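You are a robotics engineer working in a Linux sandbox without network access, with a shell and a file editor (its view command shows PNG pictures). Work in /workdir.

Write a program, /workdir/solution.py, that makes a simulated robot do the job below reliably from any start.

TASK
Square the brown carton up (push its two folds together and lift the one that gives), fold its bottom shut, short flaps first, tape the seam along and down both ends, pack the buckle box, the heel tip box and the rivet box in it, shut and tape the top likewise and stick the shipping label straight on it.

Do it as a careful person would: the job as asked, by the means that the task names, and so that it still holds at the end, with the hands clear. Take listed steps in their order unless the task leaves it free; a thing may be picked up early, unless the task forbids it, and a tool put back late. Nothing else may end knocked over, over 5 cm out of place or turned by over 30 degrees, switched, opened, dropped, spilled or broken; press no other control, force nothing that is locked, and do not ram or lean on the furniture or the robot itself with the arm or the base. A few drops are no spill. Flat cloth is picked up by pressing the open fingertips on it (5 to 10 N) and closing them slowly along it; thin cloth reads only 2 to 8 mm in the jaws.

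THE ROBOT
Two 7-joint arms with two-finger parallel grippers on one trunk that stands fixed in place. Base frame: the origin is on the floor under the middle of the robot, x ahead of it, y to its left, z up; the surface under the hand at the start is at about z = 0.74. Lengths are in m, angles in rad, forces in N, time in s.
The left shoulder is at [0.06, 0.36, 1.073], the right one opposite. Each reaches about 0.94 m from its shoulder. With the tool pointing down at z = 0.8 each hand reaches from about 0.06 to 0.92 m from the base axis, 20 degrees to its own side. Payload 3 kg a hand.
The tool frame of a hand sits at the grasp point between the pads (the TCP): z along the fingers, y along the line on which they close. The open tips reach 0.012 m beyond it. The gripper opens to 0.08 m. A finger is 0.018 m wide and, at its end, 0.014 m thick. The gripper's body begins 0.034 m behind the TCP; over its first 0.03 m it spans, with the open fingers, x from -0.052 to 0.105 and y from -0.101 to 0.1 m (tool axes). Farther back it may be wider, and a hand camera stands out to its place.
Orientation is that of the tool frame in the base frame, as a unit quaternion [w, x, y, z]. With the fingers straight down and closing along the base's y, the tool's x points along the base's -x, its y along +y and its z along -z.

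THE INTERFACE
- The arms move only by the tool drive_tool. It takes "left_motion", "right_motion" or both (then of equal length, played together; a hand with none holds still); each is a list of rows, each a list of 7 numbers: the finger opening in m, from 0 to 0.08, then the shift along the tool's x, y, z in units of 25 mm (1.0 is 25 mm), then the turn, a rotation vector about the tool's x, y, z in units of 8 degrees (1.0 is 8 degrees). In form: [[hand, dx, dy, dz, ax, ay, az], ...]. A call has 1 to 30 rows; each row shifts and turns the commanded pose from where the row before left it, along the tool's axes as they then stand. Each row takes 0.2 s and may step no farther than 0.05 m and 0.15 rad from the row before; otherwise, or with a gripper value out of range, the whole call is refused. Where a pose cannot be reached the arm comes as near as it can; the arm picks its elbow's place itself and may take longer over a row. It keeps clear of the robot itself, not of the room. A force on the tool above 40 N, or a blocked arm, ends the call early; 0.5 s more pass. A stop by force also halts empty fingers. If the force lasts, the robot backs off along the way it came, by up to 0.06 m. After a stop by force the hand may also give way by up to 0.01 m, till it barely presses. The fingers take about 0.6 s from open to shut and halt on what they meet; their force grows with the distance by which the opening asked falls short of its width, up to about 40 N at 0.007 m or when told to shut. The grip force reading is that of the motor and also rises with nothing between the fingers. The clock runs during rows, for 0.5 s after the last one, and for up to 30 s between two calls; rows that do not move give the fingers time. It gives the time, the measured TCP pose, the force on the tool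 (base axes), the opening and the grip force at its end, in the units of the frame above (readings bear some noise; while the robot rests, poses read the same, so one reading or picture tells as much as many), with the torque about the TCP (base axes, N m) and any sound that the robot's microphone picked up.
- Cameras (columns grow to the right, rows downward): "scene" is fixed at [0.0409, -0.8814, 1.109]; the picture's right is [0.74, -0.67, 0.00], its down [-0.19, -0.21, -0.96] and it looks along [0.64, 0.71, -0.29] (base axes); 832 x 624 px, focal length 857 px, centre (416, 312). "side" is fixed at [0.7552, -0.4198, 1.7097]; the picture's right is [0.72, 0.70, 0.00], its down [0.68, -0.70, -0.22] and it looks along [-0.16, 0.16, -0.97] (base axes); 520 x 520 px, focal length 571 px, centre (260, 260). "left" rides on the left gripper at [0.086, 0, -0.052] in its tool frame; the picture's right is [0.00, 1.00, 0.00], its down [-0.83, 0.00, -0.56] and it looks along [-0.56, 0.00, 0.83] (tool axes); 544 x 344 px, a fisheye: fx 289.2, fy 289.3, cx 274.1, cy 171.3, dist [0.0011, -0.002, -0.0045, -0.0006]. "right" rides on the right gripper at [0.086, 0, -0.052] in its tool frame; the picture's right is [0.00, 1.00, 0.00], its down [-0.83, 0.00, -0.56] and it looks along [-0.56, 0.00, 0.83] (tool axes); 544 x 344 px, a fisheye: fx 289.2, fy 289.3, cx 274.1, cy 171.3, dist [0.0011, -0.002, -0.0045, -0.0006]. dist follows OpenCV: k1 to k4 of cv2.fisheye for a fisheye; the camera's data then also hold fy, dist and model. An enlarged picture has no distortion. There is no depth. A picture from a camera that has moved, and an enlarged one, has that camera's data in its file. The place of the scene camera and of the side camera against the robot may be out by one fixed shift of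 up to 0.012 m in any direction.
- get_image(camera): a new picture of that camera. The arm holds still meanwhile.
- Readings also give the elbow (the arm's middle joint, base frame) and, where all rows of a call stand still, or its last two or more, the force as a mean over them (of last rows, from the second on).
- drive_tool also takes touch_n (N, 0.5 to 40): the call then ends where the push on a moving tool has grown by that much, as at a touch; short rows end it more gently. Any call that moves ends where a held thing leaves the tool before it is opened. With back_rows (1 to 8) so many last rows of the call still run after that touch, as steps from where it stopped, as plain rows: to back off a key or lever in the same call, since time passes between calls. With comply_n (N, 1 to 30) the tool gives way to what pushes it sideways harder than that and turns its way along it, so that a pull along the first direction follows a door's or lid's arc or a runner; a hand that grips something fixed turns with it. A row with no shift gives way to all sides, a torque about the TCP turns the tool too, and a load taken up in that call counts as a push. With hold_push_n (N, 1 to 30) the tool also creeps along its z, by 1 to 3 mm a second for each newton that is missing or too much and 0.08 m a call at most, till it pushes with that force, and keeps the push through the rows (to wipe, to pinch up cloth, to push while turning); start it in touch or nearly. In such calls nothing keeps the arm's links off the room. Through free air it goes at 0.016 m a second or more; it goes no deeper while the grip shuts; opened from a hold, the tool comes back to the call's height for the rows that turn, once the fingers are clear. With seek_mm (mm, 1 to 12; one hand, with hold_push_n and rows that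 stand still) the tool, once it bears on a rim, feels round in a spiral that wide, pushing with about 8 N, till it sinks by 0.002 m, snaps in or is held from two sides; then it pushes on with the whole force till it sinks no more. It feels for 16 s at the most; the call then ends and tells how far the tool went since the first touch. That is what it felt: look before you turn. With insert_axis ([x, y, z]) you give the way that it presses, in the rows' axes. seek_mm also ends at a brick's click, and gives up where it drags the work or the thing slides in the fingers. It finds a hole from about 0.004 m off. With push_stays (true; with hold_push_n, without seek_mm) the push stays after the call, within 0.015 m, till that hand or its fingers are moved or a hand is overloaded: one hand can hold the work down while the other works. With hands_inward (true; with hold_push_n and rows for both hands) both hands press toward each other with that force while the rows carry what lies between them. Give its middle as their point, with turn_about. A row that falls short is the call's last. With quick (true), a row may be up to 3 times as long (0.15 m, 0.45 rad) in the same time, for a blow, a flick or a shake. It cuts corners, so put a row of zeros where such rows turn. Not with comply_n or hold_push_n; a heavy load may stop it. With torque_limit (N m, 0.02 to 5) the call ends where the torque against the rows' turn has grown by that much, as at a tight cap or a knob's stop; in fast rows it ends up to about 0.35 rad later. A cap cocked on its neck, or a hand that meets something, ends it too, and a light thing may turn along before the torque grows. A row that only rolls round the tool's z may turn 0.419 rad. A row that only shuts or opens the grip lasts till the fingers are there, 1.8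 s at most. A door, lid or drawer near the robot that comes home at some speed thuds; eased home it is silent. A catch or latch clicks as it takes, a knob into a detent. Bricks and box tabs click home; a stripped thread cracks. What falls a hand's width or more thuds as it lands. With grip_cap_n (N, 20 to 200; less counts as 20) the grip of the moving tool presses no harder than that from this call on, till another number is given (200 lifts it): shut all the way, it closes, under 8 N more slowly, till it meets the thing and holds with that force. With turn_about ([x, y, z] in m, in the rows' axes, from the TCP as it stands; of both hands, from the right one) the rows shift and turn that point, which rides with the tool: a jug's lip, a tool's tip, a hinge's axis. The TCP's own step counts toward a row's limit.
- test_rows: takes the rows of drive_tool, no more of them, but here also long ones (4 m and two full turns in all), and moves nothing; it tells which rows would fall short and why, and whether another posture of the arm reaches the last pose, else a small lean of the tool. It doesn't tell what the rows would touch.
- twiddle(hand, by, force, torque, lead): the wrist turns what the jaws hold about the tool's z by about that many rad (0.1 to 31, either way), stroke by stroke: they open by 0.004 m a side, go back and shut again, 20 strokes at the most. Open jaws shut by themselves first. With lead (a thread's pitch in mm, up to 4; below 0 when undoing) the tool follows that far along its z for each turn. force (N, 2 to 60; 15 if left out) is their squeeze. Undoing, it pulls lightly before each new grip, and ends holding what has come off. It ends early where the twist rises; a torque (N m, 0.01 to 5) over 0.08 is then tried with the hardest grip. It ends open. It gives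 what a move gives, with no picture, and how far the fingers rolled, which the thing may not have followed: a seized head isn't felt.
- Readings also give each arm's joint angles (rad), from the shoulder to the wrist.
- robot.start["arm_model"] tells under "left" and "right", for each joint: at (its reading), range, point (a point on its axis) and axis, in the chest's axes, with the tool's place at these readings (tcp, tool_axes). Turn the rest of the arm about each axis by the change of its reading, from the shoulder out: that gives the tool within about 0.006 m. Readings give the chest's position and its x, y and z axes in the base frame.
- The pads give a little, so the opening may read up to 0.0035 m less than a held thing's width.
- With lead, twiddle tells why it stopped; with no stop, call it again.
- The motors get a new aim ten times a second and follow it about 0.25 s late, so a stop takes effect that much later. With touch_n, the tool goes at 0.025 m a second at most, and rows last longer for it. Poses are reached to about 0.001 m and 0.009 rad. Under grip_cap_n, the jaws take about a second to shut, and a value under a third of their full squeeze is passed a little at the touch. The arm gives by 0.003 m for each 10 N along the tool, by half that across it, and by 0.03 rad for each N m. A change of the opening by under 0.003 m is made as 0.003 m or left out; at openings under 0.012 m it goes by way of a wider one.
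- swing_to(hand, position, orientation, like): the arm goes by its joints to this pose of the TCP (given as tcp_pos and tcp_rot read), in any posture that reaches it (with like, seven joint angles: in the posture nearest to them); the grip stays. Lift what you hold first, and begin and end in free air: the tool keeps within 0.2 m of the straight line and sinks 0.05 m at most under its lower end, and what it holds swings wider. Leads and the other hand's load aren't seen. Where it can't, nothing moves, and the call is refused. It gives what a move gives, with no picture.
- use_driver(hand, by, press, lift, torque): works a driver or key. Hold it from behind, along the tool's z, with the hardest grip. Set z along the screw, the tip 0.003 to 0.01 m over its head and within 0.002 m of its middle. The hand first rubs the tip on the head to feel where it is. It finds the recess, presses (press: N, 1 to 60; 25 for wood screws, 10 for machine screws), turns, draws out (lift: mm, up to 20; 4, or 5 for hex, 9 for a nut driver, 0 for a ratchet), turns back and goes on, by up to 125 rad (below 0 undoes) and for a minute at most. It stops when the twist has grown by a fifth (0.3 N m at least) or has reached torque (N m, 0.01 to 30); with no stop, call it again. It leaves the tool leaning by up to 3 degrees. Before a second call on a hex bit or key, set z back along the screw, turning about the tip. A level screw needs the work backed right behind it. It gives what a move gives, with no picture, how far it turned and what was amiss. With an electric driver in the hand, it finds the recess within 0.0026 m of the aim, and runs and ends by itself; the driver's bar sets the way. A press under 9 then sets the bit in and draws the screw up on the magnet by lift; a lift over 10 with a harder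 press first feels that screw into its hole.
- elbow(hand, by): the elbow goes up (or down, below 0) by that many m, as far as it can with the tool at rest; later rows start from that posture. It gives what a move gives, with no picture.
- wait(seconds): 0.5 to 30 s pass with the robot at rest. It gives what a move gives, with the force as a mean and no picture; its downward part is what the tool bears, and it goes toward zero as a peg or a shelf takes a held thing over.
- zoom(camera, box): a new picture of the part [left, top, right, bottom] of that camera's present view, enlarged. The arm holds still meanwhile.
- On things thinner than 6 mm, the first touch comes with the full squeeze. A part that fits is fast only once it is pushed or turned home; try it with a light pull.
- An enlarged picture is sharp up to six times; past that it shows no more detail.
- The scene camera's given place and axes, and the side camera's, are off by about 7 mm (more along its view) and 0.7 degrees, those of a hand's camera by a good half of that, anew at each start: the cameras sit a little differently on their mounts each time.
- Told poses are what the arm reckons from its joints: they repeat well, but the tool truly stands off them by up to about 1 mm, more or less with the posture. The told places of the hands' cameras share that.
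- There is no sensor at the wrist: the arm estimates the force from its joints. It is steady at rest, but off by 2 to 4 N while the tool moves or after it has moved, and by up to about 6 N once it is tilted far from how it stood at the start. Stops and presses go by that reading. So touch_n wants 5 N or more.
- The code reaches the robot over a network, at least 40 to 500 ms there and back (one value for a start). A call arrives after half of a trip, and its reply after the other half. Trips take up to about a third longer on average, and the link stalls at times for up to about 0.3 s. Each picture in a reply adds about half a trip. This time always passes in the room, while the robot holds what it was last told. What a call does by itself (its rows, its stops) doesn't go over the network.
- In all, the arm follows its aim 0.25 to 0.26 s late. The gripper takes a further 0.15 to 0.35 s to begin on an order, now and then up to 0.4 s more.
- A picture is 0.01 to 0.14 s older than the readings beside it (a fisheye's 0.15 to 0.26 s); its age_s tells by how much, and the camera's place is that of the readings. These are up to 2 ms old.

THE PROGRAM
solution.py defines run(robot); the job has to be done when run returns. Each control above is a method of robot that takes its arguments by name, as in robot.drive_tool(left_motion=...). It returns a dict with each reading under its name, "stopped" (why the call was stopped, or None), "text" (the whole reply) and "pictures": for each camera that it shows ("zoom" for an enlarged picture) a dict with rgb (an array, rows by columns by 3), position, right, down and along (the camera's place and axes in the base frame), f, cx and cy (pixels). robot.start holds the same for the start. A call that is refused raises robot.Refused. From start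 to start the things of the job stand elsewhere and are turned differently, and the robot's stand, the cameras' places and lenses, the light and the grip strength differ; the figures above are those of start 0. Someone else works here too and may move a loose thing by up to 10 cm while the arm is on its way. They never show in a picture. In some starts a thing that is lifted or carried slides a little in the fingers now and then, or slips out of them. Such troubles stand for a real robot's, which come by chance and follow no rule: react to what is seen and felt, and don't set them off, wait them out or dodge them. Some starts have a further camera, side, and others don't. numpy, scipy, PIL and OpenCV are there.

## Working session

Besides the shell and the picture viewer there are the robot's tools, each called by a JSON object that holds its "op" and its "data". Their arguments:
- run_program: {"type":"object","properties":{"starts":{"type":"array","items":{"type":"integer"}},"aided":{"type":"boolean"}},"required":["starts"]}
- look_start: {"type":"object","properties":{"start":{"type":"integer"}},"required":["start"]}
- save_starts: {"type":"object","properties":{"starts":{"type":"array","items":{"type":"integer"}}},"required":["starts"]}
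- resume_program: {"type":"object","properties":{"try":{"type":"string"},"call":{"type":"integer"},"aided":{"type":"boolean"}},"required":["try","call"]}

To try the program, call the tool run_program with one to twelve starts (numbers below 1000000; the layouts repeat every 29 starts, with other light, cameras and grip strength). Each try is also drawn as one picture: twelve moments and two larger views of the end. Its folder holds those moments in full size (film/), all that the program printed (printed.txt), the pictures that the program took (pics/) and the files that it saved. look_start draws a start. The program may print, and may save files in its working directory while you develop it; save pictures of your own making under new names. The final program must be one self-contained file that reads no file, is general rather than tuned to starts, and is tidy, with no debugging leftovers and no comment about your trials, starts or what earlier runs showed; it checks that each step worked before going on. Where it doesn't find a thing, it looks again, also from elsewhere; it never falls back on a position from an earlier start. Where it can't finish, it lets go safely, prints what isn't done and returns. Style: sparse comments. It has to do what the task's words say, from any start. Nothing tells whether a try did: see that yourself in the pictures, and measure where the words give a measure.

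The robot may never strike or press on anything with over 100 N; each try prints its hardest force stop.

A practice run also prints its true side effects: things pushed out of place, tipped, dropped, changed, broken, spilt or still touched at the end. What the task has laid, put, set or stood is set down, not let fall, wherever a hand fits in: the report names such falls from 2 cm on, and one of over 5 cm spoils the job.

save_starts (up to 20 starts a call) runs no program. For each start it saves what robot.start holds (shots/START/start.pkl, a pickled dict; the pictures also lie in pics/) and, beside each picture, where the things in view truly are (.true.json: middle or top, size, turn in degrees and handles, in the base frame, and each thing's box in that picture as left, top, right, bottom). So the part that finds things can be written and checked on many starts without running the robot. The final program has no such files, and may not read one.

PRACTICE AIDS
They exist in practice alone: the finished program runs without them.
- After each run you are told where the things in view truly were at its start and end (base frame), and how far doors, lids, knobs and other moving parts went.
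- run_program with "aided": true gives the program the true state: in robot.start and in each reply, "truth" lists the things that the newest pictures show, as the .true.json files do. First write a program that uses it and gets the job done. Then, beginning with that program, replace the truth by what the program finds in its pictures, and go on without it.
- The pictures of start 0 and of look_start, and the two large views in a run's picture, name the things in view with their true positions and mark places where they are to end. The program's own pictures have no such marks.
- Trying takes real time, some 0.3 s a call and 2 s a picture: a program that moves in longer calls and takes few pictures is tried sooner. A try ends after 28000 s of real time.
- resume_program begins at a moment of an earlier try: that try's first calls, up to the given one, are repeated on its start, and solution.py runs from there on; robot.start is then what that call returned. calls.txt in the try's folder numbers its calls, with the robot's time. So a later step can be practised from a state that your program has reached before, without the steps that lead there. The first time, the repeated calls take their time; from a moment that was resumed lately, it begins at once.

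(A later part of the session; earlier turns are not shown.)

```bash
cd /workdir; cat dev/cam.py; cat dev/base.py
```

```text
def project(c,P):
    P=np.asarray(P,float); d=P-np.asarray(c['position'])
    x,y,z=d@np.asarray(c['right']),d@np.asarray(c['down']),d@np.asarray(c['along'])
    if c.get('model')=='fisheye':
        r=np.maximum(np.hypot(x,y),1e-9); t=np.arctan2(r,z); k=c['dist']; t2=t*t
        s=t*(1+t2*(k[0]+t2*(k[1]+t2*(k[2]+t2*k[3]))))/r
        s=np.where(t<1.45,s,1e6)
        return np.stack([c['cx']+c['f']*s*x,c['cy']+c['fy']*s*y],-1)
    z=np.where(z>1e-3,z,1e-9)
    return np.stack([c['cx']+c['f']*x/z,c['cy']+c['f']*y/z],-1)
def ray(c,uv):
    uv=np.asarray(uv,float); x=(uv[...,0]-c['cx'])/c['f']; y=(uv[...,1]-c['cy'])/c.get('fy',c['f']); z=np.ones_like(x)
    if c.get('model')=='fisheye':
        r=np.maximum(np.hypot(x,y),1e-9); t=r.copy(); k=c['dist']
        for _ in range(8):
            t2=t*t; t=r/(1+t2*(k[0]+t2*(k[1]+t2*(k[2]+t2*k[3]))))
        x,y,z=x/r*np.sin(t),y/r*np.sin(t),np.cos(t)
    d=x[...,None]*np.asarray(c['right'])+y[...,None]*np.asarray(c['down'])+z[...,None]*np.asarray(c['along'])
    return d/np.linalg.norm(d,axis=-1,keepdims=True)
def on_z(c,uv,z):
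    d=ray(c,uv); o=np.asarray(c['position']); return o+d*((z-o[2])/d[...,2])[...,None]
def ortho(c,z,x0,x1,y0,y1,res):
    X,Y=np.meshgrid(np.arange(x1,x0,-res),np.arange(y1,y0,-res),indexing='ij')
    uv=project(c,np.stack([X,Y,np.full_like(X,z)],-1)).astype(np.float32)-0.5
    return cv2.remap(c['rgb'],uv[...,0],uv[...,1],cv2.INTER_LINEAR)
import numpy as np, cv2, time, pickle
from scipy.spatial.transform import Rotation as Rot
np.set_printoptions(precision=4, suppress=True, linewidth=200)
DZ=[0.0]
def A(*a): return np.array(a,float)
def unit(v): v=np.asarray(v,float); return v/np.linalg.norm(v)
def quat2R(q): return Rot.from_quat([q[1],q[2],q[3],q[0]]).as_matrix()
def R2quat(R): q=Rot.from_matrix(R).as_quat(); return [q[3],q[0],q[1],q[2]]
def rot(axis,deg): return Rot.from_rotvec(unit(axis)*np.radians(deg)).as_matrix()
def Rz(d): return rot([0,0,1],d)
DOWN=np.diag([-1.,1,-1])
def frame(z,y):
    z=unit(z); y=np.asarray(y,float); y=unit(y-z*(y@z)); return np.column_stack([np.cross(y,z),y,z])
class Bot:
    def __init__(s,robot):
        s.r=robot; s.last=robot.start; s.cmd={}; s.w={}
        for h in('left','right'):
            s.sync(h); s.w[h]=min(0.08,s.last[h+'_width'])
    def pose(s,h): return np.array(s.last[h+'_tcp_pos']),quat2R(s.last[h+'_tcp_rot'])
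    def sync(s,h): s.cmd[h]=s.pose(h)
    def rows(s,h,path):
        p,R=s.cmd[h]; out=[]
        for q,Q,w in path:
            d=R.T@(q-p)/0.025; a=Rot.from_matrix(R.T@Q).as_rotvec()/np.radians(8)
            out.append([float(w),*map(float,d),*map(float,a)]); p,R=q,Q
        return out
    def line(s,h,p,R=None,w=None,step=0.04,turn=0.13,n=None):
        p0,R0=s.cmd[h]; p=p0 if p is None else np.asarray(p,float); R=R0 if R is None else R; w=s.w[h] if w is None else w
        rv=Rot.from_matrix(R0.T@R).as_rotvec()
        n=n or max(1,int(np.ceil(max(np.linalg.norm(p-p0)/step,np.linalg.norm(rv)/turn))))
        return [(p0+(p-p0)*k/n,R0@Rot.from_rotvec(rv*k/n).as_matrix(),w) for k in range(1,n+1)]
    def play(s,paths,**kw):
        n=max(len(p) for p in paths.values())
        paths={h:p+[p[-1]]*(n-len(p)) for h,p in paths.items()}
        for i in range(0,n,30):
            r=s.r.drive_tool(**{h+'_motion':s.rows(h,p[i:i+30]) for h,p in paths.items()},**kw)
            s.last=r
            for h,p in paths.items():
                q=p[i:i+30][-1]; s.cmd[h]=(q[0],q[1]); s.w[h]=q[2]
            if r['stopped']:
                print('STOP',r['stopped'][:90])
                for h in paths: s.sync(h)
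                break
            for h in paths:
                p,R=s.pose(h); e=np.linalg.norm(p-s.cmd[h][0]); a=Rot.from_matrix(R.T@s.cmd[h][1]).magnitude()
                if e>0.02 or a>0.15:
                    s.show('SHORT'); raise RuntimeError(f'{h} fell short {e:.3f} {a:.2f} '+r['text'][:300])
        return r
    def move(s,h,p=None,R=None,w=None,step=0.04,turn=0.13,**kw):
        return s.play({h:s.line(h,p,R,w,step,turn)},**kw)
    def show(s,tag=''):
        r=s.last
        for h in('left','right'):
            p,R=s.pose(h)
            print(tag,h,p,'err',(p-s.cmd[h][0])*1000,round(np.degrees(Rot.from_matrix(R.T@s.cmd[h][1]).magnitude()),1),'F',r[h+'_contact_force'],'w',r[h+'_width'],'q',r[h+'_joint angles'])
CAMP=A(0.086,0,-0.052); CAMA=unit([-0.56,0,0.83])
def look_pose(target,dist,az,el):
    """tool pose whose camera looks at target; az = heading of the view, el = its pitch below level"""
    d=A(np.cos(np.radians(el))*np.cos(np.radians(az)),np.cos(np.radians(el))*np.sin(np.radians(az)),-np.sin(np.radians(el)))
    R=Rz(az)@rot([0,1,0],-(55.9-el))@DOWN
    return np.asarray(target)-d*dist-R@CAMP,R
def TR(r): return {t['name']:t for t in r.get('truth',[])}
def carton_state(r):
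    T=TR(r); s=''
    if 'brown carton' in T:
        c=T['brown carton']; s+=f"C{c['centre']} yaw{c['yaw']} tilt{c['tilt']} "
    for n in [n for n in('right wall','left wall') if 'brown carton '+n in T][:1]:
        if 'brown carton '+n in T: s+=f"{n[0]}w{T['brown carton '+n]['now']:.1f} "
    for e in('bottom','top'):
        s+='| '+e[0].upper()+': '
        for n in('left','right','front','back'):
            k=f'brown carton {n} {e} flap'
            if k in T: s+=f"{n[0]}{T[k]['now']:.1f} "
    return s
def st(b,tag=''):
    r=b.last
    print(tag,f"t{r['clock']}",carton_state(r),' L',np.round(b.pose('left')[0],4),r['left_contact_force'],' R',np.round(b.pose('right')[0],4),r['right_contact_force'],r.get('sound',''))
def st2(b,tag=''):
    r=b.last
    print(tag,carton_state(r),' FL',r['left_contact_force'],' FR',r['right_contact_force'],r.get('sound',''))
ROLLER=A(0.1405,-0.0505,0)
def gun_R(d,alpha):
    """gun axes for travel direction d on top, handle alpha deg up from d"""
    d=unit(d); k=A(0,0,1); a=np.radians(alpha); x=-d*np.cos(a)-k*np.sin(a); z=np.cross(k,d)
    return np.column_stack([x,np.cross(z,x),z])
def gun_truth(b):
    g=TR(b.last).get('red tape gun')
    if g:
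        p,R=b.pose('right'); print('   gun',g['centre'],g['yaw'],g['tilt'],'in tool',R.T@(A(*g['centre'])-p),R.T@(A(*g['handles'][0])-p),'w',b.last['right_width'],b.last['right_grasp_force'],b.last['right_ft_torque'],b.last['right_contact_force'])
def zoom_at(robot,cam,P,half,c=None):
    c=c or robot.start['pictures'].get(cam) or CAMS[cam]
    u,v=project(c,P); h=half*c['f']/np.linalg.norm(np.asarray(P)-c['position']); H,W=c['rgb'].shape[:2]
    hv=h*H/W
    return robot.zoom(camera=cam,box=[int(max(0,u-h)),int(max(0,v-hv)),int(min(W,u+h)),int(min(H,v+hv))])
EDGE=A(-0.009,0,0.012); UP=A(0,0,1)
def wall_pose(P,n,lean,up=UP):
    """fingertip edges at P on a face with outward normal n; hand leans away, camera outward"""
    l=np.radians(lean); z=-up*np.cos(l)-n*np.sin(l); x=n*np.cos(l)-up*np.sin(l)
    R=np.column_stack([x,np.cross(z,x),z]); return P-R@EDGE,R
def swing(b,h,p,R,like=None):
    kw={} if like is None else dict(like=[float(v) for v in like])
    b.last=b.r.swing_to(hand=h,position=[float(v) for v in p],orientation=[float(v) for v in R2quat(R)],**kw); b.sync(h)
    if b.last['stopped']: print('swing',b.last['stopped'])
def dump(r,key='brown'):
    for k,v in TR(r).items():
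        if key in k: print(k,{a:v[a] for a in v if a in('centre','yaw','tilt','axis','pivot','now')})
def both(b,P,step=0.04,turn=0.13,**kw):
    n=max(len(b.line(h,*P[h],step=step,turn=turn)) for h in P)
    return b.play({h:b.line(h,*P[h],n=n) for h in P},**kw)
def shr(b,t,h='right'): r=b.last; print(t,carton_state(r),r[h+'_contact_force'],r[h+'_ft_torque'],r[h+'_width'],np.round(r[h+'_joint angles'],1),r.get('sound',''))
def flap_pose(H,o,th,r=0.055,lean=45,off=0.0,w=0.06):
    t=np.radians(th); f=UP*np.cos(t)-o*np.sin(t); m=o*np.cos(t)+UP*np.sin(t)
    p,R=wall_pose(H+f*r+m*(0.002+off),o,lean)
    return p+m*0.018*max(0,-R[:,0]@m),R,w
def sh2(b,t): r=b.last; print(t,carton_state(r),r['left_contact_force'],r['right_contact_force'],r.get('sound',''))
def box_frame(r):
    c=TR(r)['brown carton']; e=Rz(c['yaw'])[:,0]; n=np.cross(UP,e); return A(*c['centre'][:2],0)+n*0.077*(-1 if DZ[0] else 1),e,n
def toward(R,d):
    """same grip with the camera on the side d"""
    return R if R[:,0]@d>0 else R@Rz(180)
def short_pose(c,o,side,th,off=0.0):
    r=np.interp(th,[60,100],[0.055,0.04]); l=np.radians(np.interp(th,[100,150],[45,30])); t=np.radians(th)
    f=UP*np.cos(t)-o*np.sin(t); m=o*np.cos(t)+UP*np.sin(t)
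    z=-UP*np.cos(l)-o*np.sin(l); R=toward(frame(z,o),side); y=R[:,1]*np.sign(R[:,1]@o)
    ext=max(-(z*0.012+y*0.014)@m,-(z*0.012-y*0.014)@m,-(-z*0.022+y*0.026)@m)
    return c+UP*(0.908+DZ[0])+o*0.107+f*r+m*(0.002+ext+off)+side*0.025,R,0.0
GRIP=A(-0.047,-0.0176,0.0)
def gpose(P,d,al):
    Q=gun_R(d,al); return P+Q@(GRIP-ROLLER),Q@DOWN,0.0
def roller(b):
    p,R=b.pose('right'); return p+R@DOWN@(ROLLER-GRIP)
def shg(b,t):
    r=b.last; print(t,roller(b),'R',r['right_contact_force'],r['right_ft_torque'],'L',r['left_contact_force'],carton_state(r),r.get('sound',''),[(k,v) for k,v in TR(r).items() if 'tape' in k and 'gun' not in k])
def hold_pose(c,e,n,th,x=-0.06,r=0.06,down=0.0):
    t=np.radians(th); w=2*(0.077-r*np.sin(t))
    return c+e*x+UP*(0.912+DZ[0]+r*np.cos(t)+0.002+0.012-down),toward(frame(-UP,n),-e),float(np.clip(w,0,0.08))
```

```bash
cd /workdir && for n in 010 011 012 013 021 027; do echo "=== $n"; sed -n '/^def run/,$p' runs/${n}_start0/solution.py; done
```

```text
=== 010
def run(robot):
    b=Bot(robot)
    c=TR(robot.start)['brown carton']; O=A(*c['centre'][:2],0.74); C=Rz(c['yaw'])
    W=lambda x,y,z:O+C@A(x,y,z)
    ex,ey,ez=C.T
    def hand(side,a):
        a=np.radians(a); return frame(-ez*np.cos(a)-side*ex*np.sin(a),-side*ey)
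    def tcp(R,e): return e-R@A(-0.009,0,0.012)
    first=True
    for aL,hL,aR,hR in ((5,0.003,15,0.0085),(5,0.002,15,0.007),(8,0.0045,15,0.010),(0,0.0005,0,0.001),(-10,0.0005,-10,0.001)):
        RL,RR=hand(-1,aL),hand(1,aR)
        if first: b.play({'left':b.line('left',W(-0.122,0,0.2),RL,0.04,n=20),'right':b.line('right',W(0.275,0,0.2),RR,0.04,n=20)})
        first=False
        b.play({'left':b.line('left',tcp(RL,W(-0.11,0,0.02)),RL,n=8),'right':b.line('right',tcp(RR,W(0.265,0,0.02)),RR,n=8)})
        b.play({'left':b.line('left',tcp(RL,W(-0.11,0,hL)),RL,n=2),'right':b.line('right',tcp(RR,W(0.265,0,hR)),RR,n=2)})
        for h,R,e in(('left',RL,W(-0.11,0,hL)),('right',RR,W(0.265,0,hR))):
            err=tcp(R,e)-b.pose(h)[0]; b.cmd[h]=(b.pose(h)[0],R)
        b.play({'left':b.line('left',tcp(RL,W(-0.11,0,hL)),RL,n=1),'right':b.line('right',tcp(RR,W(0.265,0,hR)),RR,n=1)})
        print('cfg',aL,hL,aR,hR)
        b.move('right',tcp(RR,W(0.23,0,hR)),touch_n=6)
        pl,pr=b.cmd['left'][0],b.cmd['right'][0]
        for d,z in ((14,1),(24,4),(26,10)):
            r=b.play({'left':b.line('left',pl+ex*d*0.0005,n=4),'right':b.line('right',pr-ex*d*0.0005+ez*z*0.001,n=4)}); st(b,(d,z))
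            if r['stopped']: break
        if TR(r)['brown carton right wall']['now']>3: break
        b.play({'left':b.line('left',pl,n=4),'right':b.line('right',pr,n=4)})
        b.play({'left':b.line('left',pl-ex*0.005+ez*0.01,n=1),'right':b.line('right',pr+ex*0.005+ez*0.01,n=1)})
        c=TR(b.last)['brown carton']; O=A(*c['centre'][:2],0.74); C=Rz(c['yaw']); ex,ey,ez=C.T
    robot.zoom(camera='scene',box=[200,300,700,620])
=== 011
def run(robot):
    b=Bot(robot)
    c=TR(robot.start)['brown carton']; O=A(*c['centre'][:2],0.74); C=Rz(c['yaw'])
    W=lambda x,y,z:O+C@A(x,y,z)
    ex,ey,ez=C.T
    def hand(side,a):
        a=np.radians(a); return frame(-ez*np.cos(a)-side*ex*np.sin(a),-side*ey)
    def tcp(R,e): return e-R@A(-0.009,0,0.012)
    RL,RR=hand(-1,5),hand(1,15)
    b.cmd['left']=(b.cmd['left'][0]+ex*0.013,RL); b.cmd['right']=(b.cmd['right'][0]-ex*0.013,RR)
    for th,bias,aL in ((12,10,5),(20,7,5),(30,5,15),(45,4,25),(60,3,30),(75,3,30)):
        t=np.radians(th); RL=hand(-1,aL)
        pl=tcp(RL,W(-0.105+bias*0.001,0,0.001+0.018*np.sin(np.radians(aL))))
        pr=tcp(RR,W(0.105+0.15*np.cos(t)-bias*0.001,0,0.0035+0.15*np.sin(t)))
        b.play({'left':b.line('left',pl,RL,n=6),'right':b.line('right',pr,n=6)}); st2(b,th)
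    robot.zoom(camera='scene',box=[200,150,700,620])
    b.move('right',b.cmd['right'][0]+ex*0.01,step=0.003); st2(b,'back')
    b.move('right',b.cmd['right'][0]+ex*0.02+ez*0.01,step=0.005); st2(b,'back')
    b.move('right',b.cmd['right'][0]+ex*0.05+ez*0.03,step=0.01); st2(b,'back')
    b.last=robot.wait(seconds=5); st2(b,'wait')
    robot.get_image(camera='scene')
=== 012
def run(robot):
    b=Bot(robot)
    O=A(0.552,-0.281,0.74); C=Rz(-98)
    W=lambda x,y,z:O+C@A(x,y,z)
    ex,ey,ez=C.T
    def hand(side,a):
        a=np.radians(a); return frame(-ez*np.cos(a)-side*ex*np.sin(a),-side*ey)
    def tcp(R,e): return e-R@A(-0.009,0,0.012)
    RR=hand(1,15)
    def at(th,dn):
        t=np.radians(th); r=0.15-dn*0.001
        return tcp(RR,W(0.105+r*np.cos(t)-0.003,0,0.0035+r*np.sin(t)))
    b.move('right',at(80,4),step=0.004); st2(b,'press')
    b.move('left',b.cmd['left'][0]-ex*0.02+ez*0.01,step=0.004); st2(b,'left off')
    b.move('left',b.cmd['left'][0]-ex*0.1+ez*0.2); st2(b,'left off')
    th0=80
    for top in (110,140,165):
        for th in range(th0+10,top+9,10):
            th=min(th,top); b.move('right',at(th,4),step=0.007); st2(b,th)
        robot.get_image(camera='scene')
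        if top<165:
          for th in range(top-15,top-61,-15):
            b.move('right',at(th,4),step=0.007); st2(b,th)
          th0=th
    for th in range(155,70,-15):
        b.move('right',at(th,-2),step=0.007); st2(b,th)
    b.move('right',b.cmd['right'][0]+ex*0.05+ez*0.03,step=0.01); st2(b,'back')
    robot.get_image(camera='scene')
=== 013
def run(robot):
    b=Bot(robot)
    O=A(0.552,-0.278,0.74); C=Rz(-98)
    W=lambda x,y,z:O+C@A(x,y,z)
    ex,ey,ez=C.T
    def hand(side,a):
        a=np.radians(a); return frame(-ez*np.cos(a)-side*ex*np.sin(a),-side*ey)
    def tcp(R,e): return e-R@A(-0.009,0,0.012)
    RR=hand(1,15)
    def at(th,dn,up=0):
        t=np.radians(th); r=0.15-dn*0.001
        return tcp(RR,W(0.105+r*np.cos(t),0,0.0035+r*np.sin(t)+up))
    b.cmd['right']=(at(110,4),RR)
    for th,dn,up in ((120,2,0),(130,0,0),(140,0,0.002),(150,0,.004),(160,0,.006),(168,0,.008),(174,0,0.008),(178,0,0.008)):
        b.move('right',at(th,dn,up),step=0.007); st2(b,th)
    robot.get_image(camera='scene')
    b.last=robot.wait(seconds=3); st2(b,'wait')
    for th in range(165,80,-15):
        b.move('right',at(th,-4,0.008),step=0.007); st2(b,th)
    b.move('right',b.cmd['right'][0]+ex*0.05+ez*0.03,step=0.01); st2(b,'back')
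    b.last=robot.wait(seconds=10); st2(b,'wait')
    robot.get_image(camera='scene')
=== 021
def run(robot):
    b=Bot(robot)
    C=A(0.552,-0.25,0.818)
    def clamp(C,yaw,half,z):
        lx=Rz(yaw)[:,0]
        return {h:(*wall_pose(A(*(C+n*half)[:2],z),n,10),0.06) for h,n in(('left',-lx),('right',lx))}
    both(b,clamp(C,-98,0.125,0.93)); both(b,clamp(C,-98,0.125,0.875)); both(b,clamp(C,-98,0.1095,0.875),step=0.004); shr(b,'clamp')
    path={'left':[],'right':[]}
    for y in np.linspace(-98,-35,15)[1:]:
        for h,p in clamp(C,y,0.1095,0.875).items(): path[h].append(p)
    b.play(path); shr(b,'turned'); b.show()
    both(b,clamp(C,-35,0.125,0.875)); both(b,clamp(C,-35,0.14,0.96))
    b.move('left',A(0.5,0.1,1.05))
    c=TR(robot.get_image(camera='side'))['brown carton']; print(c)
    lx=Rz(c['yaw'])[:,0]; ly=Rz(c['yaw'])[:,1]; C=A(*c['centre'][:2],0.818)-lx*0.003
    R0=frame(ly,UP); p0=-ly*0.100+UP*0.077
    b.move('right',A(0.55,-0.4,1.05),w=0.04)
    swing(b,'right',C+p0-ly*0.045+UP*0.1,R0,[0.4,0.5,-0.8,2.6,1.8,1.9,-1.3]); b.show()
    b.move('right',C+p0-ly*0.045,R0,step=0.02); b.show()
    b.move('right',C+p0,R0,step=0.01); shr(b,'open')
    b.move('right',w=0.0,grip_cap_n=25); b.move('right'); shr(b,'shut')
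    robot.get_image(camera='scene')
    b.move('right',C+p0+UP*0.02,step=0.005); shr(b,'lift')
    for ts in([10,20,30],[40,50,60],[70,80,90]):
        path=[]
        for t in np.arange(ts[0]-7.5,ts[-1]+0.1,2.5):
            Q=rot(-lx,t); cc=C+UP*(0.02+0.078*(np.cos(np.radians(t))-1)+0.123*np.sin(np.radians(t)))
            path.append((cc+Q@p0,Q@R0,0.0))
        b.play({'right':path}); shr(b,t)
    robot.get_image(camera='scene')
    p,R=b.cmd['right']
    Z=Rz(-c['yaw']); c2=A(0.53,-0.27,cc[2]); b.move('right',c2+Z@(p-cc),Z@R,turn=0.08); shr(b,'yaw')
    b.move('right',b.cmd['right'][0]-UP*0.021,step=0.004); shr(b,'down')
    b.move('right',w=0.03); shr(b,'open'); b.move('right',b.cmd['right'][0]+UP*0.08); shr(b,'up')
    robot.get_image(camera='scene'); dump(robot.get_image(camera='side'))
=== 027
def run(robot):
    b=Bot(robot); b.w['right']=0.03
    def sh(t): sh2(b,t)
    p,R=b.cmd['right']; g=p-UP*0.079
    b.move('right',g,step=0.02); b.move('right',w=0.0); b.move('right',g+UP*0.015,step=0.005)
    c=A(0.537,-0.2685,g[2]+0.015); c2=A(0.53,-0.22,c[2]); Z=Rz(-45)
    b.move('right',c2+Z@(g+UP*0.015-c),Z@R,turn=0.1); b.move('right',b.cmd['right'][0]-UP*0.015,step=0.004); shr(b,'set')
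    b.move('right',w=0.03); b.move('right',b.cmd['right'][0]+UP*0.1)
    c,e,n=box_frame(robot.get_image(camera='side')); print(c,e)
    N={'left':-e,'right':e}
    def pose(h,t,off=0): return short_pose(c,N[h],-n,t,off)
    both(b,{h:(pose(h,0,0.04)[0]+UP*0.08,*pose(h,0)[1:]) for h in N}); b.show()
    both(b,{h:pose(h,0,0.015) for h in N}); sh('near')
    def arc(a0,a1):
        b.play({h:[pose(h,t) for t in np.linspace(a0,a1,int(abs(a1-a0)/4)+2)[1:]] for h in N}); sh(a1)
    arc(-10,60); arc(60,115); b.show(); b.last=robot.wait(seconds=8); arc(115,50)
    both(b,{h:(b.cmd[h][0]+UP*0.08+N[h]*0.1,b.cmd[h][1],0.03) for h in N}); sh('free')
    c,e,n=box_frame(robot.get_image(camera='side')); print(c,e)
    R=toward(frame(-UP,e),-n); P=c-n*0.035+UP*(0.908+0.012-0.001)
    H=c+n*0.077+UP*0.912; RL=toward(frame(e,n),UP); g=UP*0.055-e*0.097
    swing(b,'left',H+g-e*0.06+UP*0.03,RL); b.show()
    b.move('right',P+UP*0.13,R,0.08); b.move('right',P+UP*0.045); b.move('right',P,step=0.005); sh('hold')
    c,e,n=box_frame(robot.get_image(camera='side')); print(c,e)
    H=c+n*0.077+UP*0.912; RL=toward(frame(e,n),UP); g=UP*0.055-e*0.097
    b.move('left',H+g-e*0.04,RL,0.03); b.move('left',H+g,step=0.01); b.move('left',w=0.0,grip_cap_n=40); b.move('left'); shr(b,'pinch','left')
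    robot.get_image(camera='scene')
    for a0,a1 in((0,10),(10,20),(20,40),(40,55),(55,65)):
        b.play({'left':[(H+rot(e,t)@g,rot(e,t)@RL,0.0) for t in np.linspace(a0,a1,int((a1-a0)/3)+2)[1:]]}); sh(a1); print('    ',b.last['left_ft_torque'],b.last['left_width'])
    robot.get_image(camera='scene'); b.show()
    b.move('right',P+UP*0.04-n*0.01,step=0.005); sh('let go'); b.move('right',P+UP*0.13-n*0.01); sh('up')
    robot.get_image(camera='scene'); robot.get_image(camera='side')
```

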